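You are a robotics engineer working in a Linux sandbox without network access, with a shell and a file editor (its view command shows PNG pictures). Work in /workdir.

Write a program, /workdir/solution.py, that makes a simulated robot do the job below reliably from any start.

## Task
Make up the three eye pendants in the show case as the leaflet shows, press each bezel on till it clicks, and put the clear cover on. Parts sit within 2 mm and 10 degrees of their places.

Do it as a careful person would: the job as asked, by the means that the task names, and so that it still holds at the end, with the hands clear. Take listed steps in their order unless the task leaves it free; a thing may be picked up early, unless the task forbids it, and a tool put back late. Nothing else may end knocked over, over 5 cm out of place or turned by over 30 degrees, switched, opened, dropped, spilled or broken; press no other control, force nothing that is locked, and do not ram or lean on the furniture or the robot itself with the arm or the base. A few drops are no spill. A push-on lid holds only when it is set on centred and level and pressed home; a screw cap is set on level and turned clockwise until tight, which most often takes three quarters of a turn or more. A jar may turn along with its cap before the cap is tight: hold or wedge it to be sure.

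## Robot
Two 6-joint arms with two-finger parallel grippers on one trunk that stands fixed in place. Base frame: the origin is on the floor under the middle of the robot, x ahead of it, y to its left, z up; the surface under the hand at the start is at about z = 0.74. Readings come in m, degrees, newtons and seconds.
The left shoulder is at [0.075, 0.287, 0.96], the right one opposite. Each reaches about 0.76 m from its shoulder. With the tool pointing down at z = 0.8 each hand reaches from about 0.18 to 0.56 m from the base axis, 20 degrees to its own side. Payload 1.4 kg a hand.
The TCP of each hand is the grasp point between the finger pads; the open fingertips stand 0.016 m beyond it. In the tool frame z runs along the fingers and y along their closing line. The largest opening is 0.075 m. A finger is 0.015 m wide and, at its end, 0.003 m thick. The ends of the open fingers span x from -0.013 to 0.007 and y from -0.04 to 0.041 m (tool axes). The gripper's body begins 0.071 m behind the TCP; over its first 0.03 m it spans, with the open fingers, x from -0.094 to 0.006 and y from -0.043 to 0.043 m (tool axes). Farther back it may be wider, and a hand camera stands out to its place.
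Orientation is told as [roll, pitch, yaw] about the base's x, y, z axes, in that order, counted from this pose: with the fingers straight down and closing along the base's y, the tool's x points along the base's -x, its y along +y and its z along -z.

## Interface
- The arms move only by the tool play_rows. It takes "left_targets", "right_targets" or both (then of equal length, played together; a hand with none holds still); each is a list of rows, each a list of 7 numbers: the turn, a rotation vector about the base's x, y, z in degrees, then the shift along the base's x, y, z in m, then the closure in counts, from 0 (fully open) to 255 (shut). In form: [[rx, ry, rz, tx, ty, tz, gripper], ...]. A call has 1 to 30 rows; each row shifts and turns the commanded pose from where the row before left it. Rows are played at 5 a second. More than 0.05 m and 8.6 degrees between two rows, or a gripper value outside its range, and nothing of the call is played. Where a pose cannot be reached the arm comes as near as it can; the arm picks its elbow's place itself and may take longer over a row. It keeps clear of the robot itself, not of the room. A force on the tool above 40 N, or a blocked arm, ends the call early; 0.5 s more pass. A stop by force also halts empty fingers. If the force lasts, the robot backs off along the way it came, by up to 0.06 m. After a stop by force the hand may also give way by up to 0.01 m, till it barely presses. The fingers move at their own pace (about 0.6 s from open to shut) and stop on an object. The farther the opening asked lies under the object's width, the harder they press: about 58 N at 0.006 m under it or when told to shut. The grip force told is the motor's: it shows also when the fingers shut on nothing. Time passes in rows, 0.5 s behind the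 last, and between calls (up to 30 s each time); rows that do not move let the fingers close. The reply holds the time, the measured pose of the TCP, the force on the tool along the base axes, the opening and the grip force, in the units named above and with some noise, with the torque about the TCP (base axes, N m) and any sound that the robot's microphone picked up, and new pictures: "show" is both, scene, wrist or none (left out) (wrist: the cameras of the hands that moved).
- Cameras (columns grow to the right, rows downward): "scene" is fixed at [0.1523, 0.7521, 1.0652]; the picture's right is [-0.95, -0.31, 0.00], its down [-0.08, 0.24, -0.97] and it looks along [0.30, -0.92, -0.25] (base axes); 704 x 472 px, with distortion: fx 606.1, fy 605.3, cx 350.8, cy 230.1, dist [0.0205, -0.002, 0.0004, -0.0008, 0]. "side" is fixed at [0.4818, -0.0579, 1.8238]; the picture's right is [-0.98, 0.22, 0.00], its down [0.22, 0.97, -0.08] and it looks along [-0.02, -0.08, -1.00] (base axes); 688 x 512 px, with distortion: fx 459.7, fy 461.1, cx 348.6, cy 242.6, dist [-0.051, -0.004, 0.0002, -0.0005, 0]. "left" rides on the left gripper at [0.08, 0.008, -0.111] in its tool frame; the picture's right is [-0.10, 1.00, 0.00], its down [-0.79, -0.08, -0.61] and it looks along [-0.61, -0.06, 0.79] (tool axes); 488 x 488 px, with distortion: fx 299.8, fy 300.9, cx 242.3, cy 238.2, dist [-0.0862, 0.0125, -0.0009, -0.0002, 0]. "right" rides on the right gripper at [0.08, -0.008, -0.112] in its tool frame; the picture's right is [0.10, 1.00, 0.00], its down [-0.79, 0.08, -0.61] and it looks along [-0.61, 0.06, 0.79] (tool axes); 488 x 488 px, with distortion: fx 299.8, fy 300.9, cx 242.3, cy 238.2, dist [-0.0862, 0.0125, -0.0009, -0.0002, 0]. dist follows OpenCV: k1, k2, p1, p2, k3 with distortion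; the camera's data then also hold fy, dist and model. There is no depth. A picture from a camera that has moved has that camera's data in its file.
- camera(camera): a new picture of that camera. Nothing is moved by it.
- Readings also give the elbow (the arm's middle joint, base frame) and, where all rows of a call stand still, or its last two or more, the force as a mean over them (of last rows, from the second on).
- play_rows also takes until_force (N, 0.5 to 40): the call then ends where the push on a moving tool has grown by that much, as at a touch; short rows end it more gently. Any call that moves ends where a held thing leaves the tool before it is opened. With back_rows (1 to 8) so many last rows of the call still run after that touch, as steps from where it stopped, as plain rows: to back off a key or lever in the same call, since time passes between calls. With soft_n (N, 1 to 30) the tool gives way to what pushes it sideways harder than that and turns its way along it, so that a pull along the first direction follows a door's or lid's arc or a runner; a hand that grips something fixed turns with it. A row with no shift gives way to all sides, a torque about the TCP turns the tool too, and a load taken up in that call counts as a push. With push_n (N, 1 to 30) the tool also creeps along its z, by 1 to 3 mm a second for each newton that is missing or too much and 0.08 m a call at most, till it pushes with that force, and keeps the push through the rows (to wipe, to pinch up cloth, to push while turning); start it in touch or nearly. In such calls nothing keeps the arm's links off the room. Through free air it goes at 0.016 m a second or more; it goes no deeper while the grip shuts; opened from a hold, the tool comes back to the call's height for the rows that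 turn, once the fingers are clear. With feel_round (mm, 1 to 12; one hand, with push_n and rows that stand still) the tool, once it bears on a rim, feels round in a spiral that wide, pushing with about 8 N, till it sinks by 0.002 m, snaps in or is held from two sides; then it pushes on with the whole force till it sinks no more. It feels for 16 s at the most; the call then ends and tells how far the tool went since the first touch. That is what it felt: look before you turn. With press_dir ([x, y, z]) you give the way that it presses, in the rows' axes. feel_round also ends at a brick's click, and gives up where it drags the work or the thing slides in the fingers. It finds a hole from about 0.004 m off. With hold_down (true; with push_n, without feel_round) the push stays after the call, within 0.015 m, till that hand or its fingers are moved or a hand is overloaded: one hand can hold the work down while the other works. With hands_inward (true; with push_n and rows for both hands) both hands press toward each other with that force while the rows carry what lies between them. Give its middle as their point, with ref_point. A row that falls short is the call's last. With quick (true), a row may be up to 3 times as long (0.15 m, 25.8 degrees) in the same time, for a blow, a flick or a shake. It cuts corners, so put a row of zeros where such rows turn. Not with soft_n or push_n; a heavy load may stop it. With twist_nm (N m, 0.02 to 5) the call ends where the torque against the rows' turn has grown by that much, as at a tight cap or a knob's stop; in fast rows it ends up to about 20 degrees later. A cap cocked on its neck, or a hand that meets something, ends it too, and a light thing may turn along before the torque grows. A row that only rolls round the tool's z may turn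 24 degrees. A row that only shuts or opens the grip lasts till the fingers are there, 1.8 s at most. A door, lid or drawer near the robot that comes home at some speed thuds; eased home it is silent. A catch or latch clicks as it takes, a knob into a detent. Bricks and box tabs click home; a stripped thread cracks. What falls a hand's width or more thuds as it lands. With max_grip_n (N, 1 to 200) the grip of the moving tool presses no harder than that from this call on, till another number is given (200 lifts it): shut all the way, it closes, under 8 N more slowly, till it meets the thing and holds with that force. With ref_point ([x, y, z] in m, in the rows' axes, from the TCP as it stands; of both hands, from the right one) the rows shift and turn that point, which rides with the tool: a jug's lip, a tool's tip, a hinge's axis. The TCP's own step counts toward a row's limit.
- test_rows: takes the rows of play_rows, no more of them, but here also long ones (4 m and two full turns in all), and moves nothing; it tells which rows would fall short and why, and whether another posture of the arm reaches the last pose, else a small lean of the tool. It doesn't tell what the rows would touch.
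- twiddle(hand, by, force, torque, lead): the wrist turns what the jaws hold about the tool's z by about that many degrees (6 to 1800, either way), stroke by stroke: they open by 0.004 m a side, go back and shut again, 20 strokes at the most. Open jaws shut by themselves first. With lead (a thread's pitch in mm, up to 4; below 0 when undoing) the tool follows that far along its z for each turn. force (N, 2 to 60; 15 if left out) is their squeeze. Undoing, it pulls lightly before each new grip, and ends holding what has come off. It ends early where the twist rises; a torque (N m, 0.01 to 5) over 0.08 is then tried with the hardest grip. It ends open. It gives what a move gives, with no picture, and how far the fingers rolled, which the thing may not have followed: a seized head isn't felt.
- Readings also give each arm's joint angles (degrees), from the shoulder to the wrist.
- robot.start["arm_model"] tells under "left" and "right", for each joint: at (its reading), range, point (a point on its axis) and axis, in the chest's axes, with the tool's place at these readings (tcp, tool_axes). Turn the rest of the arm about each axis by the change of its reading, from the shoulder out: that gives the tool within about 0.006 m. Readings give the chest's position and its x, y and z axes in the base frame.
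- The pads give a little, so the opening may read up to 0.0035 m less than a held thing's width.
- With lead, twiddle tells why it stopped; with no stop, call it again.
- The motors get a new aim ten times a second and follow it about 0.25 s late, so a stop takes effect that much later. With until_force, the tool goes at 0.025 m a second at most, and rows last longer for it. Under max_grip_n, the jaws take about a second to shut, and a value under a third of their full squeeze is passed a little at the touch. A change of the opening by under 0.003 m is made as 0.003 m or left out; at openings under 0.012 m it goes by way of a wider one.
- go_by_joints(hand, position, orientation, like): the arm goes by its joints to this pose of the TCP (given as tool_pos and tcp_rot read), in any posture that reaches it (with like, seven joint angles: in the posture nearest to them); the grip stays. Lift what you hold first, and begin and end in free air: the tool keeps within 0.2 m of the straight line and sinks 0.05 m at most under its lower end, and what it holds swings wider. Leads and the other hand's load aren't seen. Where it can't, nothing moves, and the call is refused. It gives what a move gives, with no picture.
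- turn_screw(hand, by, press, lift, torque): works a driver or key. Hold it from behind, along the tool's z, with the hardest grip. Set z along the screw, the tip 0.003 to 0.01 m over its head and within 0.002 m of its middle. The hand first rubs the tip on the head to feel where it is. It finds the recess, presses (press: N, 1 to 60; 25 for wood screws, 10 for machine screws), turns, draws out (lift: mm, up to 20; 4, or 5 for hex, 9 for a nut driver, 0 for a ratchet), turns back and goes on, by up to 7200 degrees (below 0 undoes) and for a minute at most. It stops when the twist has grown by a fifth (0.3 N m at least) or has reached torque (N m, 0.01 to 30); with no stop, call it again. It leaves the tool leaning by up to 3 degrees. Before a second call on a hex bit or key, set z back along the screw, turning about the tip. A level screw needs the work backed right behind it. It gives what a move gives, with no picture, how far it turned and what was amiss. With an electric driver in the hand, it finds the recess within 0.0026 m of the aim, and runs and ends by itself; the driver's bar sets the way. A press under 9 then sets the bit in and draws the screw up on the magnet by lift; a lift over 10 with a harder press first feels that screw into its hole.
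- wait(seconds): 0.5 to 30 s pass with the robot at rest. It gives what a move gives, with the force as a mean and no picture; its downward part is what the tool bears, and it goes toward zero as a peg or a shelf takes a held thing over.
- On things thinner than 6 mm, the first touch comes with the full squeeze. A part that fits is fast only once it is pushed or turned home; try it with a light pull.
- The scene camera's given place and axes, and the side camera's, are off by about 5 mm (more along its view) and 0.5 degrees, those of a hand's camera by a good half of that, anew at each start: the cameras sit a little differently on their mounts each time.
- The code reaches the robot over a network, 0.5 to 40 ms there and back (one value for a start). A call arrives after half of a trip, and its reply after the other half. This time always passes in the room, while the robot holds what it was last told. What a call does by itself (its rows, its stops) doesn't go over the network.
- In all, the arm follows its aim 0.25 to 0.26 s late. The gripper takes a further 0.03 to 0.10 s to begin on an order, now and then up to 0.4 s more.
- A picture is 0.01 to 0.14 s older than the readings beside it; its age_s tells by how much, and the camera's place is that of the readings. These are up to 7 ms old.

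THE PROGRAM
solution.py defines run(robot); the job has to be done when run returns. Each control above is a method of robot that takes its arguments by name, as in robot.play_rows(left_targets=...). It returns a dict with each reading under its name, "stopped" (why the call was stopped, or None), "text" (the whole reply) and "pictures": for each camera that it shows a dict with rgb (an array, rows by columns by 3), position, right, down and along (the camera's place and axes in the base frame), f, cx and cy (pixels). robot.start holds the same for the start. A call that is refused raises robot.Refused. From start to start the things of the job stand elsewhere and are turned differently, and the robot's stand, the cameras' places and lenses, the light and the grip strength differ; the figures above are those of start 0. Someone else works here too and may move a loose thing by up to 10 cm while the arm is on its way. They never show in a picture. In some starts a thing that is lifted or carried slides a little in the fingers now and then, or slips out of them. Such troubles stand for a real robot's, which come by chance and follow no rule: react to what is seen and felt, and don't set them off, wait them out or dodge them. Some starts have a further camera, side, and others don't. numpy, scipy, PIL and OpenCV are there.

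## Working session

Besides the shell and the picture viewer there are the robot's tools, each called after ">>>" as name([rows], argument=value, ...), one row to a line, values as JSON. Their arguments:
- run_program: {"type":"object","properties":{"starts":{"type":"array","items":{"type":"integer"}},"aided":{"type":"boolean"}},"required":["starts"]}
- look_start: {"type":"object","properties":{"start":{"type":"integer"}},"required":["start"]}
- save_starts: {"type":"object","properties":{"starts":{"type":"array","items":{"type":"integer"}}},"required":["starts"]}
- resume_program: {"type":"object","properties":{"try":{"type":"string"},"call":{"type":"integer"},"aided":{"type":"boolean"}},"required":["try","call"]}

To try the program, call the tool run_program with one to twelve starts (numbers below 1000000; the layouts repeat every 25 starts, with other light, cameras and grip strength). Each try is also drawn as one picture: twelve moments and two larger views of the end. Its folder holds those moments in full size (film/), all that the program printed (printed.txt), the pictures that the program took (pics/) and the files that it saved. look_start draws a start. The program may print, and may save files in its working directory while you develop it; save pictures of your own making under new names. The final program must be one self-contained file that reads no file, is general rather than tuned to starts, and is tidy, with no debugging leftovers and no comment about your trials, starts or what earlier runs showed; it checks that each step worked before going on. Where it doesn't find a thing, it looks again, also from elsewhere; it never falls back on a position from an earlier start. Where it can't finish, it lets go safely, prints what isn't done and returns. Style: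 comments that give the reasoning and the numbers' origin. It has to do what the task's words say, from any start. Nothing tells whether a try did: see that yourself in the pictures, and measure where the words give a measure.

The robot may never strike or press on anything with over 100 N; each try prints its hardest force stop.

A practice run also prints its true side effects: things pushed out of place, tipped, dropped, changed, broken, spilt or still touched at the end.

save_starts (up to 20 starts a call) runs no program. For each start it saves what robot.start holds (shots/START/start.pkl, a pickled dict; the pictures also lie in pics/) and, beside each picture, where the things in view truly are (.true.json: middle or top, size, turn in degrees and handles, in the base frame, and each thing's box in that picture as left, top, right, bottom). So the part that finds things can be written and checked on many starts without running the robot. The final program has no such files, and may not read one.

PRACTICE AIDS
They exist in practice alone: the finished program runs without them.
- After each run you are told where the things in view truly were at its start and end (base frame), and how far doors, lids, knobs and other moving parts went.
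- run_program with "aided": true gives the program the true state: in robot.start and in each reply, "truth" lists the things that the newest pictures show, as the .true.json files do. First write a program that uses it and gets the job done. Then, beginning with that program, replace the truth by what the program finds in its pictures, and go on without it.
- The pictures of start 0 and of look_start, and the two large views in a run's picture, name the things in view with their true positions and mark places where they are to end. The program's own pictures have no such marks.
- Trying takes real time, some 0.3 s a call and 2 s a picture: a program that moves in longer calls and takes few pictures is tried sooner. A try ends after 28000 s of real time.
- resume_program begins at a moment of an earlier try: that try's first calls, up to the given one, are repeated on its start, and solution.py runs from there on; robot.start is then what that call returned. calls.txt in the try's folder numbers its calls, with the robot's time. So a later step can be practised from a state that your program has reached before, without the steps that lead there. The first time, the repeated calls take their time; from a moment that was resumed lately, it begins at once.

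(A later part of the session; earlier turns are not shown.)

```bash
cd /workdir && cat src/e_parts.py
```

```text
# ---------------------------------------------------------------- the parts

# Profiles as circles (radius, height), measured in close pictures. The cover's is that of its knob.
DOME = [(18.75 * np.sin(a), 18.75 * np.cos(a) - 6.85) for a in np.linspace(53.1, 0, 10) * DEG]
BODY = {"back": np.array([(19.4, 0), (19.7, 4.7), (17.5, 7.6), (17, 9)]) * MM,
        "eye": np.array([(14.5, 1.3), *DOME]) * MM,
        "bezel": np.array([(20.2, 0), (20.4, 7.9), (19.3, 9.4)]) * MM,
        "cover": np.array([(7.7, 42), (7.7, 50.5), (6.8, 51.5)]) * MM}
PUPIL = np.array([(5.2, 11.7)]) * MM
HOLE = np.array([(14.4, 9.1), (18.7, 0)]) * MM
COLLAR = np.array([(17.8, 8.5)]) * MM
# A back's lug is a ring of round wire.
LUG = np.array([0, 24, 0]) * MM
LUG_WIRE = np.array([(3.1 + 1.3 * np.cos(a), 1.8 + 1.3 * np.sin(a)) for a in np.linspace(-90, 90, 7) * DEG]) * MM
COVER_HALF, COVER_TOP = np.array([91, 37]) * MM, 34 * MM
# Height of each kind's underside when it is in its place in the case.
HOME = {"back": PAD_TOP, "eye": 32 * MM, "bezel": 31.5 * MM, "cover": 18 * MM}
# What the shut jaws read on each kind.
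WIDTH = {"back": 37.7 * MM, "eye": 28.9 * MM, "bezel": 39.7 * MM, "cover": 15.6 * MM}
# Weights of red, green and blue for something that rises from a thing of this kind to the table.
OFF_DARK, OFF_GOLD, OFF_SILVER, OFF_CLEAR = np.array(
    [(0.33, 0.33, 0.33), (-0.4, 0, 0.5), (-1.6, 0, 1.1), (4, -3, 0)])
# The same from a back to the red pad.
ONTO_RED = {"gold": (0.3, -1, 0), "silver": (0.3, -1, 0), "black": (1, 0, 0)}
ROUND = np.linspace(0, 2 * np.pi, 48, endpoint=False)


class Part:
    """A back, an eye, a bezel or the cover.

    Its frame is in the middle of its underside; a back's lug is at +y, the cover is long along x.
    """

    def __init__(self, kind, colour, seat=(0, 0)):
        self.kind, self.colour = kind, colour
        self.name = "cover" if kind == "cover" else f"{colour} {kind}"
        self.radius, self.height = BODY[kind].max(0)
        self.off = {"gold": OFF_GOLD, "silver": OFF_SILVER}.get(colour, OFF_DARK)
        self.home = frame(origin=(*seat[:2], HOME[kind]))       # in the case's frame
        # The fingertips rest on the table beside a part, but on top of the cover.
        self.grip_height = COVER_TOP if kind == "cover" else 0
        # The open jaws come down on an arc, so a tall knob needs more room than a flat part.
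        self.opening = 2 * self.radius + (26 if kind == "cover" else 14) * MM
        self.pose = None            # in the base frame, while it is loose and its place is known
        self.perched = False        # it lies on or against something, not flat on the table
        self.vague = False          # it was seen at too flat an angle to tell how it is turned
        self.seated = False

    @property
    def grip_point(self):
        return carry(self.pose, self.grip_height * Z)

    def shape(self, margin=0):
        """Points whose hull holds the part; for the cover, its knob."""
        return np.vstack([level(ROUND[::2]) * (radius + margin) + height * Z
                          for radius, height in BODY[self.kind][[0, 1, -2, -1]]])

    def round_edges(self, eye):
        """Edges for Fit. A silver wall mirrors the table, so there only the top's outline counts."""
        silver = self.colour == "silver"
        lines = [(BODY[self.kind][int(silver):], ROUND, 1, self.off)]
        if self.kind == "bezel":
            lines.append((HOLE[:1] if silver else HOLE, ROUND[::2], -1, -self.off))
        if self.kind == "back" and silver:      # lest the collar's near edge be taken for the outline
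            lines.append((COLLAR, heading(eye) + np.linspace(-50, 50, 16) * DEG, 1, np.zeros(3)))
        if self.kind == "eye":
            lines.append((PUPIL, ROUND[::2], 1, OFF_DARK))
        parts = [(*outline(circles, at, eye, side), np.tile(colour, (len(at), 1)))
                 for circles, at, side, colour in lines]
        return [np.vstack(column) for column in zip(*parts)]

    def lug_edges(self, eye, colour=None):
        """A point that the back itself hides gets no weight."""
        points, lines = outline(LUG_WIRE, np.linspace(-15, 195, 16) * DEG, eye - LUG, 1)
        points = points + LUG
        rays = (eye - points) / (eye - points)[:, 2:]
        shown = np.all([norm((points + rays * (height - points[:, 2:]))[:, :2], axis=1) > radius + 1.5 * MM
                        for radius, height in BODY["back"][1:]], axis=0)
        return points, lines, np.outer(shown + 1e-6, colour or self.off)

    def top_edges(self, eye):
        """The edges that show while it lies in the case: an eye's pupil, else the outline and a bezel's face."""
        if self.kind == "eye":
            return *outline(PUPIL, ROUND, eye, 1), np.tile(OFF_DARK, (len(ROUND), 1))
        points, lines, colours = self.round_edges(eye)
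        if self.kind == "bezel":
            points[len(ROUND):] = level(ROUND[::2]) * HOLE[0, 0] + HOLE[0, 1] * Z
        return points, lines, colours * (self.kind == "cover")


def wall_edges(eye):
    """Each sheet of the cover tints what lies behind it green: so its top's rim and its walls' feet show."""
    points, lines, out = box_sides(COVER_HALF, (45, 18))
    facing = ((eye - points) * out).sum(1) > 0
    foot = points - np.outer(~facing, 2 * MM * np.ones(3)) * out
    shown = facing | (np.abs(foot[:, :2]) < COVER_HALF - 6 * MM).any(1)
    signs = np.r_[np.ones(len(points)), np.where(facing, 1, -1)[shown]]
    return np.vstack([points + COVER_TOP * Z, foot[shown]]), np.vstack([lines, lines[shown]]), np.outer(signs, OFF_CLEAR)


def any_colour(edges):
    """The same edges for any background."""
    def plain(eye):
        points, lines, colours = edges(eye)
        return points, lines, 0 * colours
    return plain


def square(half, step):
    steps = np.arange(-round(half / step), round(half / step) + 1) * step
    return np.array([(x, y, 0) for x in steps for y in steps])


def search(view, edges, poses, shifts=np.zeros((1, 3))):
    """Of these poses and shifts (their own axes), the one at which the edges show best; and how well, up to 1."""
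    best, camera = (-2, None), inv(view.pose)
    for pose in poses:
        seen = camera @ pose
        points, lines, colours = edges(inv(seen)[:3, 3])
        points = points + shifts[:, None]
        pixels = view.pixels(carry(seen, points))
        along = view.pixels(carry(seen, points + 1e-4 * lines)) - pixels
        normals = along[..., ::-1] * [-1, 1] / (norm(along, axis=-1)[..., None] + 1e-12)
        change = view.sample(pixels + 1.2 * normals) - view.sample(pixels - 1.2 * normals)
        rise = np.where(colours.any(-1), (change * colours).sum(-1), 0.5 * norm(change, axis=-1))
        scores = (np.tanh(rise / 0.15) * view.shows(pixels)).mean(1)
        if scores.max() > best[0]:
            best = scores.max(), pose @ frame(origin=shifts[scores.argmax()])
    return best[::-1]


def in_depth(view, pose, depths):
    """Shifts (the pose's axes) by these depths along the line of sight, each with small ones across it."""
    ray = -(inv(pose) @ view.pose)[:3, 3]
    across = np.cross(ray, Z)
    axes = np.array([across, np.cross(across, ray), ray])
    return (square(1.6 * MM, 0.8 * MM)[:, None] + np.outer(depths, Z)).reshape(-1, 3) @ (axes / norm(axes, axis=1)[:, None])


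def turned(pose, half, step):
    return pose @ frame(turn(Z, np.arange(-half, half + step / 2, step)))


def tilt_of(pose):
    return np.arccos(np.clip(pose[2, 2], -1, 1))


def upright(pose):
    return frame(turn(Z, heading(pose[:3, 0])), pose[:3, 3])


def steep(view, pose):
    """Whether the view looks down on this pose enough to tell a lug's heading within some 3 degrees."""
    ray = pose[:3, 3] - view.pose[:3, 3]
    return -ray[2] > 0.9 * norm(ray[:2])


def along_sight(view, pose, height, above=0):
    """The pose moved to this height, so that its point that far above the origin stays on its pixel."""
    ray = pose[:3, 3] + above * Z - view.pose[:3, 3]
    return frame(origin=ray * (height - pose[2, 3]) / min(ray[2], -0.02)) @ pose


# ---------------------------------------------------------------- finding the parts

# Seen from above (radii): the middle of a part, the band that has its colour, and a band beside it.
BANDS = {"back": ((0, 9), (13, 18), (25, 30)), "bezel": ((0, 8), (15, 19), (25, 30)),
         "eye": ((0, 3), (7, 12), (20, 25)), "cover": ((0, 3), (3, 6), (12, 17))}


def band_mean(image, band, step):
    size = int(band[1] * MM / step) + 1
    radius = norm(np.indices((2 * size + 1,) * 2) - size, axis=0) * step / MM
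    kernel = np.float32((radius >= band[0]) & (radius <= band[1]))
    return cv2.filter2D(image, -1, kernel / kernel.sum())


def over_case(rig, pose):
    return (np.abs(carry(inv(rig.case), pose[:3, 3])[:2]) < BASE_HALF).all()


def colour_of(view, part):
    """Where the picture has the part's colour. On the case, all that is grey is silver."""
    if part.colour != "silver":
        return view.has[part.colour]
    top = box_corners(BASE_HALF - 4 * MM, BASE_TOP, BASE_TOP)
    return view.has["silver"] | view.has["grey"] & view.covered([carry(inv(view.pose) @ view.rig.case, top)], 0)


def sightings(view, part):
    """Where the view shows something like the part: (score up to 1, pose) for each place."""
    step, middle = 2 * MM, part.height - 4 * MM
    plane = frame(origin=(*view.pose[:2, 3], TABLE + middle))
    pixels = view.from_above(plane, (360, 360), step)
    seated = view.covered([carry(inv(view.pose) @ view.rig.case, shape) for shape in view.rig.contents], 0)
    colour = view.share(pixels, colour_of(view, part) & ~seated)
    inside, top, beside = [band_mean(colour, band, step) for band in BANDS[part.kind]]
    if part.colour == "silver":
        # The table is grey, too, in a silver bezel's hole, but darker than the silver.
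        bright = [band_mean(view.sample(pixels)[..., 0], band, step) for band in BANDS[part.kind][:2]]
        inside *= np.clip((bright[0] / np.maximum(bright[1], 0.01) - 0.8) / 0.15, 0, 1)
    match = top - beside - 0.5 * (inside if part.kind in ("eye", "bezel") else 1 - inside)
    table = band_mean(view.share(pixels, view.has["table"]), (26, 46), step)
    for _ in range(4):
        row, column = np.unravel_index(match.argmax(), match.shape)
        strength = match[row, column]
        if strength < 0.25:
            return
        match[max(row - 10, 0):row + 11, max(column - 10, 0):column + 11] = 0
        pose, edges = plane @ frame(origin=((row - 180) * step, (column - 180) * step, -middle)), part.round_edges
        on_case = along_sight(view, pose, TABLE + RING_TOP, middle)
        if over_case(view.rig, on_case) and part.kind != "cover":
            pose, edges = on_case, any_colour(edges)
        elif table[row, column] < 0.15:
            continue        # a picture on a leaflet has no table round it
        pose, _ = search(view, edges, [pose], square(6 * MM, MM))
        fit = Fit(view, edges, pose, spread(DEG, 1e-3, 3 * MM, 2 * MM), (2, 1.5, 1.5))
        # An iris fades toward its rim, so it matches less well than an even colour.
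        score, pose = min(1, strength / (0.5 if part.kind == "eye" else 0.9)) * fit.share, upright(fit.pose)
        if part.kind == "cover":
            pose, walls = search(view, wall_edges, turned(pose, 90 * DEG, 2 * DEG))
            score *= min(1, walls / 0.3)
        yield score * (0.8 if over_case(view.rig, pose) else 1) * min(1, 0.25 / norm(fit.seen[:3, 3])) ** 0.25, pose


def fit_perched(view, part, pose):
    """Fit a part that may lie tilted and raised."""
    tilts = [small((*tilt[:2], 0, 0, 0, 0)) for tilt in square(30 * DEG, 10 * DEG) if norm(tilt) < 35 * DEG]
    pivot = frame(origin=2.5 * MM * Z)
    poses = [along_sight(view, upright(pose), pose[2, 3] + up, 5 * MM) @ pivot @ tilt @ inv(pivot)
             for up in (0, 10 * MM) for tilt in tilts]
    edges = part.round_edges if part.kind == "eye" else any_colour(part.round_edges)
    pose, _ = search(view, edges, poses, square(5 * MM, MM))
    return Fit(view, edges, pose, spread(8 * DEG, 1e-3, 4 * MM, 7 * MM), (3, 2, 1.5, 1.5))


def table_round(view, part, pose):
    """The share of a narrow band round the part that shows bare table."""
    seen = inv(view.pose) @ pose
    points, _ = outline(BODY[part.kind], ROUND, inv(seen)[:3, 3], 1)
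    pixels = view.pixels(carry(seen, points + level(ROUND) * np.array([3, 5])[:, None, None] * MM))
    return view.share(pixels, view.has["table"] & ~view.has["silver"]).sum() / max(view.shows(pixels).sum(), 1)


def fit_walls(view, cover, pose, half):
    """Fit the whole cover, whose knob is known from this pose, and its heading to within half."""
    def edges(eye):
        return [np.vstack(pair) for pair in zip(cover.round_edges(eye), wall_edges(eye))]

    ray = carry(pose, cover.height * Z) - view.pose[:3, 3]
    shifts = square(MM, MM)[:, None] + np.outer(np.arange(-4, 5, 2) * MM, ray @ pose[:3, :3] / norm(ray))
    pose, _ = search(view, wall_edges, turned(pose, half, 0.7 * DEG), shifts.reshape(-1, 3))
    return Fit(view, edges, pose, spread(1.5 * DEG, 2 * DEG, 3 * MM, 3 * MM), (3, 2, 1.5))


def fit_part(view, part, pose, shifts, half=0, depth=0):
    """Fit a part that lies as in this pose but for one of these shifts, a turn of up to half and this depth.

    The fit's lug tells how clearly a back's lug shows.
    """
    edges = any_colour(part.round_edges) if part.kind != "eye" and part.perched else part.round_edges
    pose, _ = search(view, edges, [pose], shifts)
    if depth:
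        pose, _ = search(view, edges, [pose], in_depth(view, pose, np.linspace(-depth, depth, 9)))
    fit = Fit(view, edges, pose, spread(4 * DEG if part.perched else DEG, 1e-3, 3 * MM, 3 * MM), (2.5, 1.5, 1.5))
    if part.kind == "cover" and half:
        fit = fit_walls(view, part, frame(pose[:3, :3], fit.pose[:3, 3] + (fit.pose - pose)[:3, 2] * part.height), half)
    fit.lug = 1
    if part.kind == "back":
        pose, fit.lug = search(view, part.lug_edges, turned(fit.pose, half or 8 * DEG, DEG))
        if fit.lug > 0.4 and steep(view, pose) or half == np.pi:
            fit.pose = pose
    return fit


def examine(view, part, pose):
    """Take the part's pose, and whether it is perched, from a close view. False if it is something else."""
    part.perched = over_case(view.rig, pose)
    fit = fit_part(view, part, pose, square(4 * MM, MM), half=np.pi if part.kind == "back" else 8 * DEG)
    if part.kind == "eye" or part.perched and part.kind != "cover":
        free = fit_perched(view, part, pose)
        leaning = tilt_of(free.pose) > 10 * DEG and free.share > fit.share
        dbg("   perch", tilt_of(free.pose) / DEG, (free.pose[2, 3] - TABLE) * 1e3, free.share, fit.share, table_round(view, part, free.pose))  #DBG
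        if part.perched or leaning or table_round(view, part, free.pose) < 0.65:
            part.perched, fit.pose, fit.share = True, free.pose, free.share
    part.pose, part.vague = fit.pose, part.kind == "back" and not (fit.lug > 0.4 and steep(view, fit.pose))
    dbg("   examine", part.name, fit.share, fit.lug, part.pose[:3, 3] * 1e3, heading(part.pose[:3, 0]) / DEG, part=part.name, pose=part.pose, stage="examine")  #DBG
    if part.kind == "eye":
        pupil = carry(inv(view.pose) @ part.pose, level(ROUND) * 2.5 * MM + PUPIL[0, 1] * Z)
        if np.median(view.sample(view.pixels(pupil)[None])[..., 1]) > 0.25:
            return False
    return fit.share > (0.4 if part.perched or part.kind == "cover" else 0.55) and (fit.lug > 0.25 or part.perched)


# ---------------------------------------------------------------- checking a part in the case

# These lie between the offsets that parts show when they are home and when caught on their seat's rim.
# A bezel that lies a little off centres itself on the dome when it is pressed.
AT_HOME = {"back": 1.9 * MM, "eye": 2 * MM, "bezel": 6 * MM, "cover": 3.5 * MM}


def overhang(view, part, home):
    """How far a back is seen to reach over its ring on one side, or None if it is not there."""
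    seen = inv(view.pose) @ home

    def hues(points):
        colours = view.sample(view.pixels(carry(seen, points)))
        return colours / (colours.sum(-1, keepdims=True) + 0.3)

    # Gold differs little from brass, so the three colours are taken from this very picture.
    steps = np.arange(-4, 7, 0.25) * MM
    rays = hues(outline(BODY[part.kind], ROUND, inv(seen)[:3, 3], 1)[0] + level(ROUND) * steps[:, None, None])
    ring, pad = hues(np.array([level(ROUND) * radius + (height - part.home[2, 3]) * Z
                               for radius, height in ((23 * MM, RING_TOP), (27.5 * MM, PAD_TOP))]))
    known = np.array([np.median(some.reshape(-1, 3), 0) for some in (rays[steps < -1.5 * MM], ring, pad)])
    if norm(known[0] - known[2]) < 0.13:
        return None
    own = norm(rays[..., None, :] - known, axis=-1).argmin(-1) == 0
    # The median over 60 degrees takes off the lug.
    beyond = ndimage.median_filter(own[steps >= -MM].sum(0) * 0.25 * MM, 9, mode="wrap")
    beyond = ndimage.uniform_filter1d(beyond, 5, mode="wrap")
    way = home[:3, :3] @ (beyond @ level(ROUND))
    return way / (norm(way) + 1e-9) * (beyond.max() - np.median(beyond))


def floor_shift(view, part, home):
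    """How far the floor of a silver back is seen from its place, or None if it is not there.

    Its wall mirrors the brass ring, but the floor shows as an even disc with a sharp rim.
    """
    step, size = 0.35 * MM, 181
    image = view.sample(view.from_above(home @ frame(origin=7.5 * MM * Z), (size, size), step))
    slopes = np.gradient(cv2.GaussianBlur(np.log(np.maximum(image, 0) + 0.15), None, 1), axis=(0, 1))
    edge = np.float32(np.tanh(norm(slopes, axis=(0, 3)) / 0.03))
    shifts = (np.indices((size, size)) - size // 2) * step
    match = (band_mean(edge, (14, 16), step) - band_mean(edge, (9, 13), step)) * (norm(shifts, axis=0) < 12 * MM)
    row, column = np.unravel_index(match.argmax(), match.shape)
    red, green, _ = image[row, column]
    return home[:3, :2] @ shifts[:, row, column] if match.max() > 0.15 and green > 0.6 * red else None


def askew(view, part, home):
    """Whether a back's lug shows better beside its ring's gap than in it."""
    def edges(eye):
        return part.lug_edges(eye, ONTO_RED[part.colour])

    inside, anywhere = [search(view, edges, turned(home, half * DEG, DEG), square(0.7 * MM, 0.7 * MM))[1]
                        for half in (7, 35)]
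    dbg("   lug", inside, anywhere)  #DBG
    return anywhere > max(inside + 0.04, 0.4)


def top_shift(view, part, home):
    """How far the part's top is seen from its place, or None if it is not there."""
    pose, _ = search(view, part.top_edges, [home], square(10 * MM, 0.7 * MM))
    fit = Fit(view, part.top_edges, pose, spread(1e-3, 1e-3, 3 * MM, 0.01 * MM), (2, 1.5))
    dbg("   top", fit.share, _)  #DBG
    return (fit.pose - home)[:3, 3] if fit.share > 0.3 else None


def off_home(part, looks):
    """How badly the part lies in the case (1 is the limit for one that is home) and its offset (base axes).

    looks are two (view, pose of the case) from different sides: in one alone, a part that lies too high
    and too near would seem to be in place. The offset is None if the part is not there at all.
    """
    measure = top_shift if part.kind != "back" else floor_shift if part.colour == "silver" else overhang
    system, shifts, turned_away = [], [], False
    for view, case in looks:
        home = case @ part.home
        shift = measure(view, part, home)
        if shift is None:
            return np.inf, None
        ray = carry(home, part.height * Z) - view.pose[:3, 3]
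        system.append(np.c_[np.eye(2), -ray[:2] / ray[2]])
        shifts.append(shift[:2])
        turned_away |= part.kind == "back" and askew(view, part, home)
    off = np.linalg.lstsq(np.vstack([*system, 0.1 * Z]), np.r_[np.ravel(shifts), 0], rcond=None)[0]
    size = norm(shifts, axis=1).mean() if part.kind == "back" else norm(off[:2]) + max(off[2], 0)
    dbg("   off", size * 1e3, int(turned_away), off * 1e3, np.ravel(shifts) * 1e3, np.array(system)[..., 2].ravel())  #DBG
    return max(size / AT_HOME[part.kind], 2 * turned_away), off * [1, 1, 0]
```

```bash
cd /workdir && cat src/f_plan.py
```

```text
# ---------------------------------------------------------------- planning a move

YAWS, LEANS = np.arange(0, 360, 10) * DEG, np.arange(5, 56, 5) * DEG
# Places where a part may be put down between two moves: both arms reach the middle ones.
SPOTS = np.array([(x, y, TABLE) for x in np.arange(0.30, 0.57, 0.0375) for y in np.arange(-0.44, 0.45, 0.04)])


def grip_pose(yaw, lean, point):
    """Tool pose with the fingertips level with this point, and the pads' middles just above it."""
    axes = hand_axes(yaw, lean)
    ahead = (4 * MM * np.cos(1.2 * np.asarray(lean)) ** 2)[..., None] * level(yaw)
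    return frame(axes, point - ahead - axes @ TIP)


def postures(rig, arm, poses):
    """Joint readings for a stack of tool poses, and which of them the arm can take."""
    exact = solve_joints(arm.side, poses)
    q = exact - rig.error(arm, arm.q)
    camera, wrist = [poses[..., 0, :3] @ point + poses[..., 0, 3] for point in ([0.09, 0, -0.111], -LINKS[5])]
    least, greatest = span(poses)
    # The limits for the camera, the wrist and the elbow are where test_rows finds the trunk too near.
    return q, (in_range(q) & (exact[..., 2] > LOWEST[2]) & (least > arm.lane[0]) & (greatest < arm.lane[1])
               & (camera > 0.198) & (wrist > 0.205) & (q[..., 2] < 156 * DEG))


def wall_foot(view):
    """How clearly the view shows the foot of a wall on the right, and its y.

    It is a dark line with the bluer table on the robot's side.
    """
    step, size, middle = 2 * MM, 200, -0.57
    pixels = view.from_above(frame(origin=(0.45, middle, TABLE)), (size, size), step)
    colour, shown = np.log(np.maximum(view.sample(pixels), 0.01)), view.shows(pixels)
    light, blueness, shown = colour.mean(-1), colour[..., 2] - colour[..., 0], shown[:, :-12] & shown[:, 12:]
    line = np.minimum(light[:, :-12], light[:, 12:]) - light[:, 6:-6] + blueness[:, 12:] - blueness[:, :-12]
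    line = np.ma.median(np.ma.masked_where(~shown, line), 0).filled(0) * (shown.sum(0) > 30)
    return line.max(), middle + (line.argmax() + 6 - size // 2) * step


def view_posture(rig, arm, point, swing=0, lean=0, clearance=0.08):
    """A posture that shows the point clear of the fingers, from close by and about this swing and lean."""
    swings, leans, distances = [grid.ravel() for grid in np.meshgrid(
        np.arange(-60, 61, 10) * DEG, np.arange(-15, 51, 5) * DEG, np.arange(0.16, 0.5, 0.02))]
    axes = hand_axes(heading(point - SHOULDER * [1, arm.side, 1]) + swings, leans)
    # 16 degrees off the tool's z is half way between the fingertips and the picture's edge.
    in_tool = rig.mount(arm)[:3, 3] + np.outer(distances, turn(Y, -16 * DEG) @ Z)
    poses = frame(axes, point - np.einsum("nij,nj->ni", axes, in_tool))
    able = postures(rig, arm, poses)[1] & (poses[:, 2, 3] > TABLE + TIP[2] + clearance)
    cost = ((swings - swing) / (20 * DEG)) ** 2 + ((leans - lean) / (10 * DEG)) ** 2 + 40 * distances
    if not able.any():
        raise Trouble(f"the {arm.name} camera cannot get a look there")
    return np.clip(rig.joints(arm, poses[np.argmin(np.where(able, cost, np.inf))]), LOWEST, HIGHEST)


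class Planner:
    """Chooses grips by what the arms reach and what stands on the table."""
    STEP, SHAPE, PLANE = 3 * MM, (280, 520), frame(origin=(0.5, 0, TABLE + 3 * MM))

    def __init__(self, rig, arms, parts):
        self.rig, self.arms, self.parts = rig, arms, parts
        self.bare = np.zeros(self.SHAPE, bool)      # where bare table has been seen
        self.failures = []                          # (arm, point, yaw, lean) of grips that went wrong
        self.heights = self.clutter = None

    def cells(self, points):
        at = np.round((points[..., :2] - self.PLANE[:2, 3]) / self.STEP).astype(int) + np.array(self.SHAPE) // 2
        return np.clip(at, 0, np.array(self.SHAPE) - 1)

    def patch(self, points):
        """The cells under the hull of these points."""
        hull = cv2.convexHull(np.int32(self.cells(points)[:, ::-1]))
        return cv2.fillConvexPoly(np.zeros(self.SHAPE, np.uint8), hull, 1) > 0

    def see(self, view, round_part=None):
        """Add the bare table that a view shows. Round the given part it overrules earlier views."""
        pixels = view.from_above(self.PLANE, self.SHAPE, self.STEP)
        if round_part:
            self.bare &= ~(self.patch(round_part.pose[:3, 3] + 0.06 * level(ROUND)) & view.shows(pixels))
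        self.bare |= view.share(pixels, view.has["table"]) > 0.6

    def draw(self, handled):
        """Map the heights of everything but the handled part and what lies beneath it in its seat."""
        self.clutter = cv2.morphologyEx(np.uint8(~self.bare), cv2.MORPH_OPEN, np.ones((2, 2))) > 0
        margin, case = 3 * MM, self.rig.case
        things = [carry(case, box_corners(BASE_HALF + margin, 0, BASE_TOP - MM)),
                  carry(case, box_corners(PAD_HALF + margin, 0, PAD_TOP))]
        for part in self.parts:
            pose = case @ part.home if part.seated else part.pose
            if pose is None or part.seated and (part.home[0, 3] == handled.home[0, 3] or handled.kind == "cover"):
                continue
            if part is handled:
                self.clutter &= ~self.patch(carry(pose, part.shape(6 * MM)))
                if part.kind == "back":
                    self.clutter &= ~self.patch(carry(pose, LUG + 9 * MM * level(ROUND)))
                if part.kind == "cover":
                    self.clutter &= ~self.patch(carry(pose, box_corners(COVER_HALF, 0, 0)))
                continue
            things.append(carry(pose, part.shape(margin)))
            if part.kind == "cover":
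                things.append(carry(pose, box_corners(COVER_HALF + 2 * margin, 0, COVER_TOP)))
        # What is not known is at least as high as the drying board.
        self.heights = self.clutter * 8 * MM
        for points in things:
            self.heights = np.maximum(self.heights, self.patch(points) * (points[:, 2].max() - TABLE))

    def costs(self, arm, points, opening):
        """For each point, yaw and lean, the cost of setting the fingertips there; infinite if it can't be."""
        yaws, leans = np.meshgrid(YAWS, LEANS, indexing="ij")
        points = np.reshape(points, (-1, 1, 1, 3))
        poses = grip_pose(yaws, leans, points)
        q, able = postures(self.rig, arm, poses)
        elbow, pitch, tilt, roll = np.moveaxis(q[..., 2:], -1, 0) / DEG
        # A stretched elbow and a leaning hand are less exact; the limits leave room to correct.
        cost = ((np.maximum(0, 65 - elbow) / 20) ** 2 + (np.maximum(0, 42 - elbow) / 5) ** 2
                + (leans / (30 * DEG)) ** 2 + (roll / 80) ** 2 + (tilt / 30) ** 2)
        able &= (np.abs(roll) < 100) & (pitch < 76)
        outline = hand_outline(opening)
        hand = np.einsum("nij,pj->npi", poses[able][:, :3, :3], outline) + poses[able][:, None, :3, 3]
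        rows, columns = np.moveaxis(self.cells(hand), -1, 0)
        above = hand[..., 2] - TABLE - 0.04 * norm(outline - TIP * [1, 0, 1], axis=1) * (outline[:, 2] < 0.01)
        depth = np.maximum(self.heights[rows, columns] - above - 0.1 * MM, 0) / MM
        fingers = outline[:, 0] < 0.01
        # A fingertip that lands on something does no harm and is noticed; the camera must touch nothing.
        # Unknown things may be as high as the clay horns, 40 mm.
        cost[able] += (np.minimum(3 * depth.max(1), 9) + 4 * (depth > 0).sum(1) ** 0.5
                       + np.where(depth[:, ~fingers].any(1), np.inf, 0)
                       + 3 * (self.clutter[rows, columns] & (above < 0.045))[:, ~fingers].any(1))
        for other, point, yaw, lean in self.failures:
            if other is arm:
                near = norm(points[..., :2] - point[:2], axis=-1) < 0.025
                cost += 6 * near * np.exp(-(wrap(yaws - yaw) / (30 * DEG)) ** 2 - ((leans - lean) / (20 * DEG)) ** 2)
        return np.where(able, cost, np.inf)

    def touch(self, part, point, opening, busy, own=0):
        """The best (arm, yaw, lean) to touch a part in the case. Changing from the busy arm costs a little."""
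        self.draw(part)
        costs = np.array([self.costs(arm, point, opening)[0] + own + 0.7 * (arm is not busy) for arm in self.arms])
        arm, yaw, lean = np.unravel_index(costs.argmin(), costs.shape)
        if not np.isfinite(costs.min()):
            raise Trouble(f"no arm reaches the {part.name} in the case")
        return self.arms[arm], YAWS[yaw], LEANS[lean]

    def grip_costs(self, part, facing):
        """What the part itself adds, for each yaw and lean, while its x has this heading."""
        cost = np.zeros((len(YAWS), len(LEANS)))
        if part.kind == "back":         # a finger must not meet the lug
            cost[np.abs(np.sin(YAWS - facing)) < np.sin(42 * DEG)] = np.inf
        if part.kind == "eye":          # a finger that leans much gets less of the low rim
            cost += np.maximum(0, LEANS / DEG - 30) / 5
        return cost

    def room(self, part):
        """For each spot and heading of the part, whether the table is free there."""
        footprint = (square(0.1, 0.01) * (*(COVER_HALF + 0.012) / 0.1, 0) if part.kind == "cover"
                     else np.vstack([level(ROUND) * radius for radius in (0.008, 0.018, 0.028, 0.038)]))
        rows, columns = np.moveaxis(self.cells(SPOTS[:, None, None] + footprint @ turn(Z, YAWS).mT), -1, 0)
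        return ~self.heights[rows, columns].any(-1) & (SPOTS[:, 1:2] > self.arms[1].lane[0] + 0.1)

    def move(self, part, seat):
        """The next move that takes the part toward this seat, or just to a free spot if seat is None.

        It gives (arm, yaw at the pick, lean, yaw at the end, spot or None for the seat), or None if no
        hand can take the part. The hand keeps its lean, so that the part stays level, and turns about
        the upright. Where one move doesn't do, the first leaves the part where a second will.
        """
        self.draw(part)
        count, opening, facing = len(YAWS), part.opening, heading(part.pose[:3, 0])
        ahead = (np.arange(count)[:, None] + np.arange(count)) % count      # [turn, yaw] -> yaw after it
        own = self.grip_costs(part, facing)
        if part.perched:        # close along the line that it is tilted about
            own += (30 * (level(YAWS + np.pi / 2) @ part.pose[:3, 2]) ** 2 * 4)[:, None]
        height = max(part.grip_point[2] + 2 * MM, TABLE) if part.perched else TABLE + part.grip_height
        picks = [self.costs(arm, (*part.grip_point[:2], height), opening)[0] + own for arm in self.arms]
        turns, total = np.zeros(count), np.full(1, np.inf)
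        if seat is not None:
            period = {"back": 2 * np.pi, "cover": np.pi}.get(part.kind, 10 * DEG)
            turns[np.abs(wrap(YAWS - heading(seat[:3, 0]) + facing, period)) > 5.01 * DEG] = np.inf
            ends = [self.costs(arm, carry(seat, part.grip_height * Z), opening - 4 * MM)[0] for arm in self.arms]
            if part.kind == "cover":        # a camera that skims the cover's top cannot tell its heading
                ends = [end + np.maximum(0, LEANS / DEG - 30) / 2 for end in ends]
            total = np.array([pick + end[ahead] + turns[:, None, None] for pick, end in zip(picks, ends)])
            if part.perched or part.vague:
                total[:] = np.inf
        best = total.min()
        if best > 7:
            room = np.roll(self.room(part), -round(facing / YAWS[1]), 1)      # [spot, turn]
            spots, room = SPOTS[room.any(1)], room[room.any(1)]
            stops = [self.costs(arm, spots + part.grip_height * Z, opening) for arm in self.arms]
            later = np.zeros(room.shape)
            if seat is not None:
                for first in range(count):
                    rest = np.nonzero(np.isfinite(np.roll(turns, -first)))[0]
                    end = [end[ahead[rest]].min(0) + self.grip_costs(part, facing + YAWS[first]) for end in ends]
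                    later[:, first] = np.min([(stop + e).min((1, 2)) for stop, e in zip(stops, end)], 0)
            # Where no second move would do, a third may; it has most choice from the table's middle.
            later = np.minimum(later, 40 + 30 * norm(spots[:, :2] - (0.4, 0), axis=1)[:, None])
            later += np.where(room, 3 + 3 * norm(spots - part.pose[:3, 3], axis=1)[:, None], np.inf)
            staged = np.array([np.float32(pick) + np.float32(stop)[:, ahead] + np.float32(later)[..., None, None]
                               for pick, stop in zip(picks, stops)])
            if staged.size and staged.min() < best:
                arm, spot, change, yaw, lean = np.unravel_index(staged.argmin(), staged.shape)
                dbg("   plan", best, "staged", staged.min(), "pick", picks[arm][yaw, lean], "later", later[spot, change])  #DBG
                return self.arms[arm], YAWS[yaw], LEANS[lean], YAWS[ahead[change, yaw]], spots[spot]
        if not np.isfinite(best):
            return None
        arm, change, yaw, lean = np.unravel_index(total.argmin(), total.shape)
        dbg("   plan", best, "pick", picks[arm][yaw, lean])  #DBG
        return self.arms[arm], YAWS[yaw], LEANS[lean], YAWS[ahead[change, yaw]], None

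    def refuge(self, arm, part, lean, facing):
        """The best (yaw, lean, spot) to put down a part held at this lean. facing is its heading for a yaw of 0."""
        self.draw(part)
        room = np.roll(self.room(part), -round(facing / YAWS[1]), 1)
        costs = (self.costs(arm, SPOTS + part.grip_height * Z, part.opening) + ((LEANS - lean) / (2 * DEG)) ** 2
                 + np.where(room, 10 * norm(SPOTS - self.rig.tool(arm)[:3, 3], axis=1)[:, None], np.inf)[..., None])
        if not np.isfinite(costs.min()):
            raise Trouble(f"there is no free spot for the {part.name}")
        spot, yaw, lean = np.unravel_index(costs.argmin(), costs.shape)
        return YAWS[yaw], LEANS[lean], SPOTS[spot]

    def stretch(self, part):
        """For a part beyond every grip: (arm, tool pose, pull) to draw it nearer with the shut fingers.

        Rolled on its side the hand can lean much farther before its camera meets the table.
        """
        self.draw(part)
        arm = min(self.arms, key=lambda arm: norm(part.pose[:3, 3] - SHOULDER * [1, arm.side, 1]))
        out = heading(part.pose[:3, 3] - SHOULDER * [1, arm.side, 1])
        pulls = -0.075 * level(out + np.array([0, 20, -20, 40, -40]) * DEG)
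        track = part.shape(4 * MM) + part.pose[:3, 3]
        pull = min(pulls, key=lambda pull: (self.heights[self.patch(np.vstack([track, track + pull]))] > 0).sum() // 20)
        swings, leans, rolls = [grid.ravel() * DEG for grid in np.meshgrid(
            np.arange(-20, 21, 10), np.arange(20, 66, 2.5), np.arange(-90, 91, 15))]
        axes = hand_axes(out + swings, leans) @ turn(Z, rolls)
        top = part.pose[:3, 3] + (COVER_TOP if part.kind == "cover" else 6 * MM) * Z
        # On a bezel or an eye the tips hook in a little beyond the middle; on the cover they stay short of the knob.
        poses = frame(axes, top + level(out) * (-0.02 if part.kind == "cover" else 3 * MM) - axes @ (TIP[2] * Z))
        outline = np.vstack([hand_outline(0), box_corners((0.05, 0.043), -0.101, -0.071) - 0.044 * X])
        outline = outline[outline[:, 2] < -0.015]
        clearance = np.inf
        for share in (0, 0.5, 1):
            hand = np.einsum("nij,pj->npi", axes, outline) + poses[:, None, :3, 3] + share * pull
            rows, columns = np.moveaxis(self.cells(hand), -1, 0)
            clearance = np.minimum(clearance, (hand[..., 2] - TABLE - self.heights[rows, columns]).min(1))
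        q, able = postures(self.rig, arm, poses)
        merit = np.minimum(clearance, 0.02) / MM + np.minimum(q[:, 2] / DEG, 45) - np.abs(rolls) / DEG / 30
        merit[~able | (clearance < 3 * MM)] = -np.inf
        if not np.isfinite(merit.max()):
            raise Trouble(f"the {part.name} is out of reach")
        dbg("   stretch", *(np.array([swings, leans, rolls])[:, merit.argmax()] / DEG), clearance[merit.argmax()] * 1e3, q[merit.argmax()] / DEG)  #DBG
        return arm, poses[merit.argmax()], pull
```

```bash
cd /workdir && sed -n 1,320p src/g_job.py
```

```text
# ---------------------------------------------------------------- the job

# The leaflet: with the rings' gaps away from the reader, from left to right.
LEAFLET = {"back": ("gold", "silver", "black"), "eye": ("green", "blue", "orange"),
           "bezel": ("gold", "silver", "black")}
# Height of a held part's underside when it, or the fingers beside it, come to rest over its place.
LANDING = {"back": RING_TOP, "eye": 34.5 * MM, "bezel": 33 * MM, "cover": PAD_TOP}
# How far off a part may land: well within what was seen to slip into place once it is let go.
LEEWAY = {"back": 1.3 * MM, "eye": 1.0 * MM, "bezel": 1.8 * MM, "cover": 1.5 * MM}
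# Postures (bearing, reach, height, lean) from which one hand camera sees its half of the table.
SWEEP = [(2, 0.30, 0.97, 0), (2, 0.46, 0.96, 12), (2, 0.54, 0.94, 28),
         (26, 0.54, 0.94, 28), (30, 0.46, 0.96, 12), (34, 0.31, 0.97, -8)]


def lifted(pose, height):
    return frame(origin=height * Z) @ pose


class Job:
    def __init__(self, robot):
        self.robot = robot
        self.arms = [Arm(robot, name) for name in ("left", "right")]
        self.rig = Rig(robot, self.arms)
        self.parts = [Part(kind, colour, seat) for kind, colours in LEAFLET.items()
                      for colour, seat in zip(colours, SEATS)] + [Part("cover", "gold")]
        self.planner = Planner(self.rig, self.arms, self.parts)
        self.arm = self.arms[0]     # the arm at work; the other is parked
        self.in_hand = None         # the part in its jaws
        self.held = None            # that part's pose in the tool's frame
        self.trying = None          # (arm, point, yaw, lean) of the grip under way
        self.refuted = []           # (part, place) where a close look did not bear a sighting out
        self.sweeps = 0
        self.case_known = False
        self.clicked = set()        # the bezels that have snapped on

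    # -------- looking

    def use(self, arm):
        if self.arm is not arm:
            self.arm.park()
        self.arm = arm

    def look(self):
        view = View(self.rig, self.arm, self.robot.camera(camera=self.arm.name)["pictures"][self.arm.name])
        dbg(rig=self.rig.state.copy(), contents=list(self.rig.contents))  #DBG
        self.planner.see(view)
        return view

    def look_at(self, point, **options):
        self.arm.travel(view_posture(self.rig, self.arm, point, **options))
        return self.look()

    def nearest_arm(self, point):
        """The arm for a look at this point; the busy one, unless the other is much nearer."""
        return min(self.arms, key=lambda arm: max(0.5, norm((point - SHOULDER * [1, arm.side, 1])[:2]))
                   - 0.03 * (arm is self.arm))

    def sweep(self):
        """Pictures of the whole table, each time from somewhere else."""
        turn_by, views = (0, 14, 7)[self.sweeps % 3], []
        self.sweeps += 1
        for arm in sorted(self.arms, key=lambda arm: arm is not self.arm):
            self.use(arm)
            arm.grip(WIDEST)
            for bearing, reach, height, lean in SWEEP:
                arm.travel(arm.posture((bearing + turn_by) * DEG, reach, height, lean * DEG))
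                views.append(self.look())
        return views

    def find_case(self, views=None):
        for _ in range(3):
            found = spot_case(views or self.sweep())
            if found:
                self.rig.put_case(found[1].pose)
                learn_case(*found)
                self.case_known = True
                return
            views = None
        raise Lost("the show case is nowhere to be seen")

    def see_case(self, point=(0, 0, PAD_TOP), **options):
        """A close view of this point of the case, and the case's pose as that view has it."""
        for retry in range(4):
            if not self.case_known:
                self.find_case()
            place = carry(self.rig.case, point)
            view = self.look_at(place, **options)
            fit = follow_case(view)
            if fit and norm(carry(self.rig.case, point) - place) < 0.025:
                return view, view.pose @ fit.seen
            if not fit:
                self.case_known = bool(follow_case(self.look_at(place, clearance=0.17)))
                options["clearance"] = 0.1 + 0.02 * retry
        raise Trouble("the show case does not show clearly")

    def survey(self):
        """Learn the arms' errors from their fingertips and from the case, and find the parts."""
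        for arm in self.arms:
            arm.park()
        views = self.sweep()
        for arm in self.arms:
            find_fingertips(self.rig, arm, [view for view in views if view.arm is arm])
        self.find_case(views)
        for arm in (self.arm, *(arm for arm in self.arms if arm is not self.arm)):
            self.use(arm)
            # The first look is from high up, as the arm may be centimetres off till then.
            self.see_case(clearance=0.14)
            for swing in (-50 * DEG, 50 * DEG):
                self.see_case(swing=swing, lean=20 * DEG)
            self.see_case()
        # Where no wall shows, there is room at least as far as the right camera sees the table.
        clear, wall = max(wall_foot(view) for view in views if view.arm.side < 0)
        self.arms[1].lane[0] = (wall if clear > 0.3 else -0.6) + 0.012
        dbg(" wall", clear, wall)  #DBG
        # The first map was drawn with the errors still in it.
        self.planner.bare[:] = False
        for view in views:
            self.planner.see(view)
        self.identify(views)
        return True

    def identify(self, views):
        """Give each loose part its best sighting. One that falls on a better one of another part counts less."""
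        loose = [part for part in self.parts if not part.seated]
        found = sorted(([score, part, pose] for view in views for part in loose for score, pose in sightings(view, part)
                        if not any(other is part and norm((pose[:3, 3] - place)[:2]) < 0.025
                                   for other, place in self.refuted)), key=lambda entry: entry[0])
        for part in loose:
            part.pose, part.perched = None, False
        while found and found[-1][0] > 0.22:
            score, part, part.pose = found.pop()
            dbg(" found", part.name, score, part.pose[:3, 3] * 1e3)  #DBG
            found = sorted(([score * (0.6 if norm((pose - part.pose)[:2, 3]) < 0.025 else 1), other, pose]
                            for score, other, pose in found if other is not part), key=lambda entry: entry[0])

    def locate(self, part):
        """Take a close look at a loose part. If it is not where it was, look round for it."""
        for _ in range(4):
            if part.pose is None:
                self.identify(self.sweep())
                self.refuted = self.refuted[-3:]
                continue
            self.use(self.nearest_arm(part.pose[:3, 3]))
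            self.arm.grip(WIDEST)
            for swing in (0, 45 * DEG, -45 * DEG):
                place = part.grip_point
                view = self.look_at(place, swing=swing)
                seen = sorted(sightings(view, part), key=lambda entry: -entry[0])[:2]
                before = part.pose
                if any(score > 0.2 and examine(view, part, pose) for score, pose in seen):
                    if norm((part.grip_point - place)[:2]) < 0.05:
                        self.planner.see(view, part)
                        return
                else:
                    part.pose, part.perched = before, False
                    if swing and not seen:
                        break
            self.refuted.append((part, part.pose[:3, 3]))
            part.pose = None
        raise Lost(f"the {part.name} is nowhere to be seen")

    # -------- handling

    def miss(self, goal, points, q=None):
        """How far these points of the tool are from where they are in the goal pose (base axes)."""
        return carry(self.rig.tool(self.arm, q), points) - carry(goal, points)

    def aim(self, goal, leeway, points=TIP[None], gap=9 * MM):
        """Stop where the shoulder joint alone will bring the tool down on the goal; gives the height left.

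        Friction scatters the end of each move by 1 to 2 mm, so it is repeated till it comes out well:
        with the wrist alone where that will do, as each joint that moves adds to the scatter.
        """
        arm = self.arm
        q = self.rig.joints(arm, goal)
        q[1] -= gap / arm.lever(q)
        arm.follow(np.linspace(arm.q, q, 5)[1:])
        how = "first"  #DBG
        for retry in range(7):
            height = self.miss(goal, points)[:, 2].mean()
            down = arm.q + np.eye(6)[1] * height / arm.lever(arm.q)
            off = self.miss(goal, points, down)
            dbg("    aim", retry, off[:, :2].ravel() * 1e3, height * 1e3, how)  #DBG
            if norm(off[:, :2], axis=1).max() < leeway * (1 + 0.1 * retry) or retry == 6:
                return height
            twist = twist_of(self.rig.tool(arm, down) @ inv(goal))[2]
            effect = jacobian(arm.side, down, points.mean(0))[2:, [1, 3, 4, 5]]
            shoulder, *wrist = np.linalg.lstsq(effect, -np.r_[twist, off.mean(0)], rcond=None)[0]
            if np.abs(wrist).max() < 1.2 * DEG and -4 * MM < height + shoulder * arm.lever(q) - gap < 7 * MM:
                # So small a turn would be lost in the friction, unless the joints take a run at it.
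                near = arm.q + np.r_[0, 0, 0, wrist]
                arm.follow([near + share * np.array([0, 0, 0, -1.2, 1, 1]) * DEG for share in (1, 0.5, 0)], learn=0.35)
                how = "wrist"  #DBG
            else:
                arm.follow([arm.raised(q, 0.012), arm.raised(q, 0.006), q], learn=0.35)
                how = "all"  #DBG

    def track(self, part, reach):
        """Look again at a part below the hand."""
        view = self.look()
        fit = fit_part(view, part, part.pose, square(reach, 1.2 * MM))
        dbg("   track", fit.share, fit.lug, (fit.pose - part.pose)[:3, 3] * 1e3, part=part.name, pose=fit.pose, stage="track")  #DBG
        if fit.share < (0.35 if part.perched else 0.5):
            raise Trouble(f"the {part.name} is not where it was")
        part.pose = fit.pose
        return view

    def straddle(self, part, yaw, lean):
        """Bring the open fingers down on either side of the part.

        Only a picture taken down there tells truly where the part is between them.
        """
        arm = self.arm
        arm.grip(part.opening)
        arm.travel(self.rig.joints(arm, lifted(grip_pose(yaw, lean, part.grip_point), 0.04)))
        self.track(part, 0.02)
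        for retry in range(4):
            if retry:
                arm.rise(0.018)
            gap = self.aim(grip_pose(yaw, lean, part.grip_point), 2 * MM, gap=14 * MM)
            if part.perched:
                arm.sink(gap)
            else:
                arm.land(gap)
            view = self.track(part, 0.009)
            if not part.perched and arm.tip_height() - part.grip_point[2] > 2.5 * MM:
                arm.land(7 * MM)        # a shoulder joint that sticks can pass for a touch
                view = self.track(part, 0.009)
            above = arm.tip_height() - part.grip_point[2]
            if not part.perched and abs(above) > 4.5 * MM and not retry:
                continue
            if not part.perched and abs(above) <= 4.5 * MM:
                # Fingertips and part stand on the same surface. That tells the part's distance better than its
                # apparent size does, unless the line of sight is flat.
                ray = carry(part.pose, part.height * Z) - view.pose[:3, 3]
                trust = 1 / (1 + (0.3 * norm(ray) / ray[2]) ** 2)
                part.pose = along_sight(view, part.pose, part.pose[2, 3] + trust * above, part.height - 4 * MM)
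            off = turn(Z, -yaw) @ self.miss(grip_pose(yaw, lean, part.grip_point), TIP)
            dbg("   straddle", off * 1e3, above * 1e3, (arm.tip_height() - TABLE) * 1e3, arm.force)  #DBG
            if above > (4 if part.perched else 4.5) * MM and retry:
                raise Trouble(f"a finger has landed on something beside the {part.name}")
            part.perched |= above < -4.5 * MM
            if abs(off[0]) < (2.5 if part.kind == "eye" else 3.5) * MM and abs(off[1]) < 4 * MM and -6 * MM < off[2] < 4 * MM:
                return
        raise Trouble(f"the fingers do not come down round the {part.name}")

    def holds(self, part):
        """Whether the jaws are shut on this part. A tilted one may be caught short of its full width."""
        short = WIDTH[part.kind] - self.arm.opening
        return self.arm.closure == 255 and -1.5 * MM < short < (5.5 if part.perched else 1.5) * MM

    def pick(self, part, yaw, lean):
        arm, rig = self.arm, self.rig
        self.trying = arm, part.grip_point, yaw, lean
        self.straddle(part, yaw, lean)
        held = inv(rig.tool(arm)) @ part.pose
        if not part.perched:
            rig.touch(arm, TABLE + part.grip_height)
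        arm.grip(0, 40 if part.kind == "cover" else 25)
        dbg("   gripped", arm.opening * 1e3, arm.squeeze)  #DBG
        if not self.holds(part):
            raise Trouble(f"the jaws shut to {arm.opening / MM:.0f} mm, which is not the {part.name}")
        held[:3, 3] -= carry(held, (part.height - 4 * MM) * Z)[1] * Y       # the jaws centre it
        self.in_hand, self.held = part, held
        arm.rise(0.04)
        if not part.perched:
            view, pose = self.look(), rig.tool(arm) @ held
            shifts = np.outer(np.arange(-2, 2.1, 0.5) * MM, pose[:3, :3].T @ level(yaw))
            fit = fit_part(view, part, pose, shifts, half=(8 if part.kind == "cover" else 15) * DEG)
            # The touch tells the distance of a small part better than its apparent size does.
            if part.kind != "cover":
                fit.pose = along_sight(view, fit.pose, pose[2, 3], part.height - 4 * MM)
            self.held = inv(rig.tool(arm)) @ fit.pose
            dbg("   in hand", fit.share, fit.lug, twist_of(inv(held) @ self.held) * np.repeat([1 / DEG, 1e3], 3), arm.opening * 1e3, part=part.name, pose=fit.pose, stage="held")  #DBG
            if fit.share < 0.45:
                raise Trouble(f"the {part.name} does not lie level in the jaws")
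        if not self.holds(part):
            raise Trouble(f"the {part.name} has slipped")

    def holding_pose(self, yaw, lean, point):
        """The tool pose that has the held part's underside at this point."""
        axes = hand_axes(yaw, lean)
        return frame(axes, point - axes @ self.held[:3, 3])

    def carry_to(self, part, goal):
        """Travel there with the part in hand, or with empty fingers if it is None."""
        self.arm.travel(self.rig.joints(self.arm, goal), TABLE + 0.075 + (part.grip_height if part else 0))
        if part and not self.holds(part):
            raise Trouble(f"the {part.name} has slipped")

    def let_go(self, part):
        part.pose, self.in_hand = upright(self.rig.tool(self.arm) @ self.held), None
        self.arm.grip(2 * part.radius + 10 * MM)
        try:
            self.arm.rise(0.03)
        except Trouble:     # a part that drops as the jaws open is reported as a stop
            self.arm.rise(0.03)

    def put_down(self, part, yaw, lean, spot):
        self.trying = self.arm, spot, yaw, lean
        goal = self.holding_pose(yaw, lean, spot)
        self.carry_to(part, lifted(goal, 0.03))
        self.arm.land(self.aim(goal, 5 * MM, gap=14 * MM))
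        self.let_go(part)
        part.pose[2, 3], part.perched = TABLE, False

    def seat_pose(self, part, yaw, lean, case):
        """The tool pose, of about this yaw, that has the held part over its place in the case."""
        point = carry(case, (*part.home[:2, 3], LANDING[part.kind]))
        if part.kind in ("back", "cover"):
            facing = heading((self.holding_pose(yaw, lean, point) @ self.held)[:3, 0])
            yaw += wrap(heading(case[:3, 0]) - facing, np.pi if part.kind == "cover" else 2 * np.pi)
        goal = self.holding_pose(yaw, lean, point)
        if norm((self.rig.tool(self.arm, np.clip(self.rig.joints(self.arm, goal), LOWEST, HIGHEST)) - goal)[:3, 3]) > MM:
            raise Trouble(f"the {part.name}'s place is out of reach with this grip")
        return goal

    def hover(self, goal_for, height, part=None):
        """Go to this height over a goal in the case, and give the goal as a picture from there has it.
```

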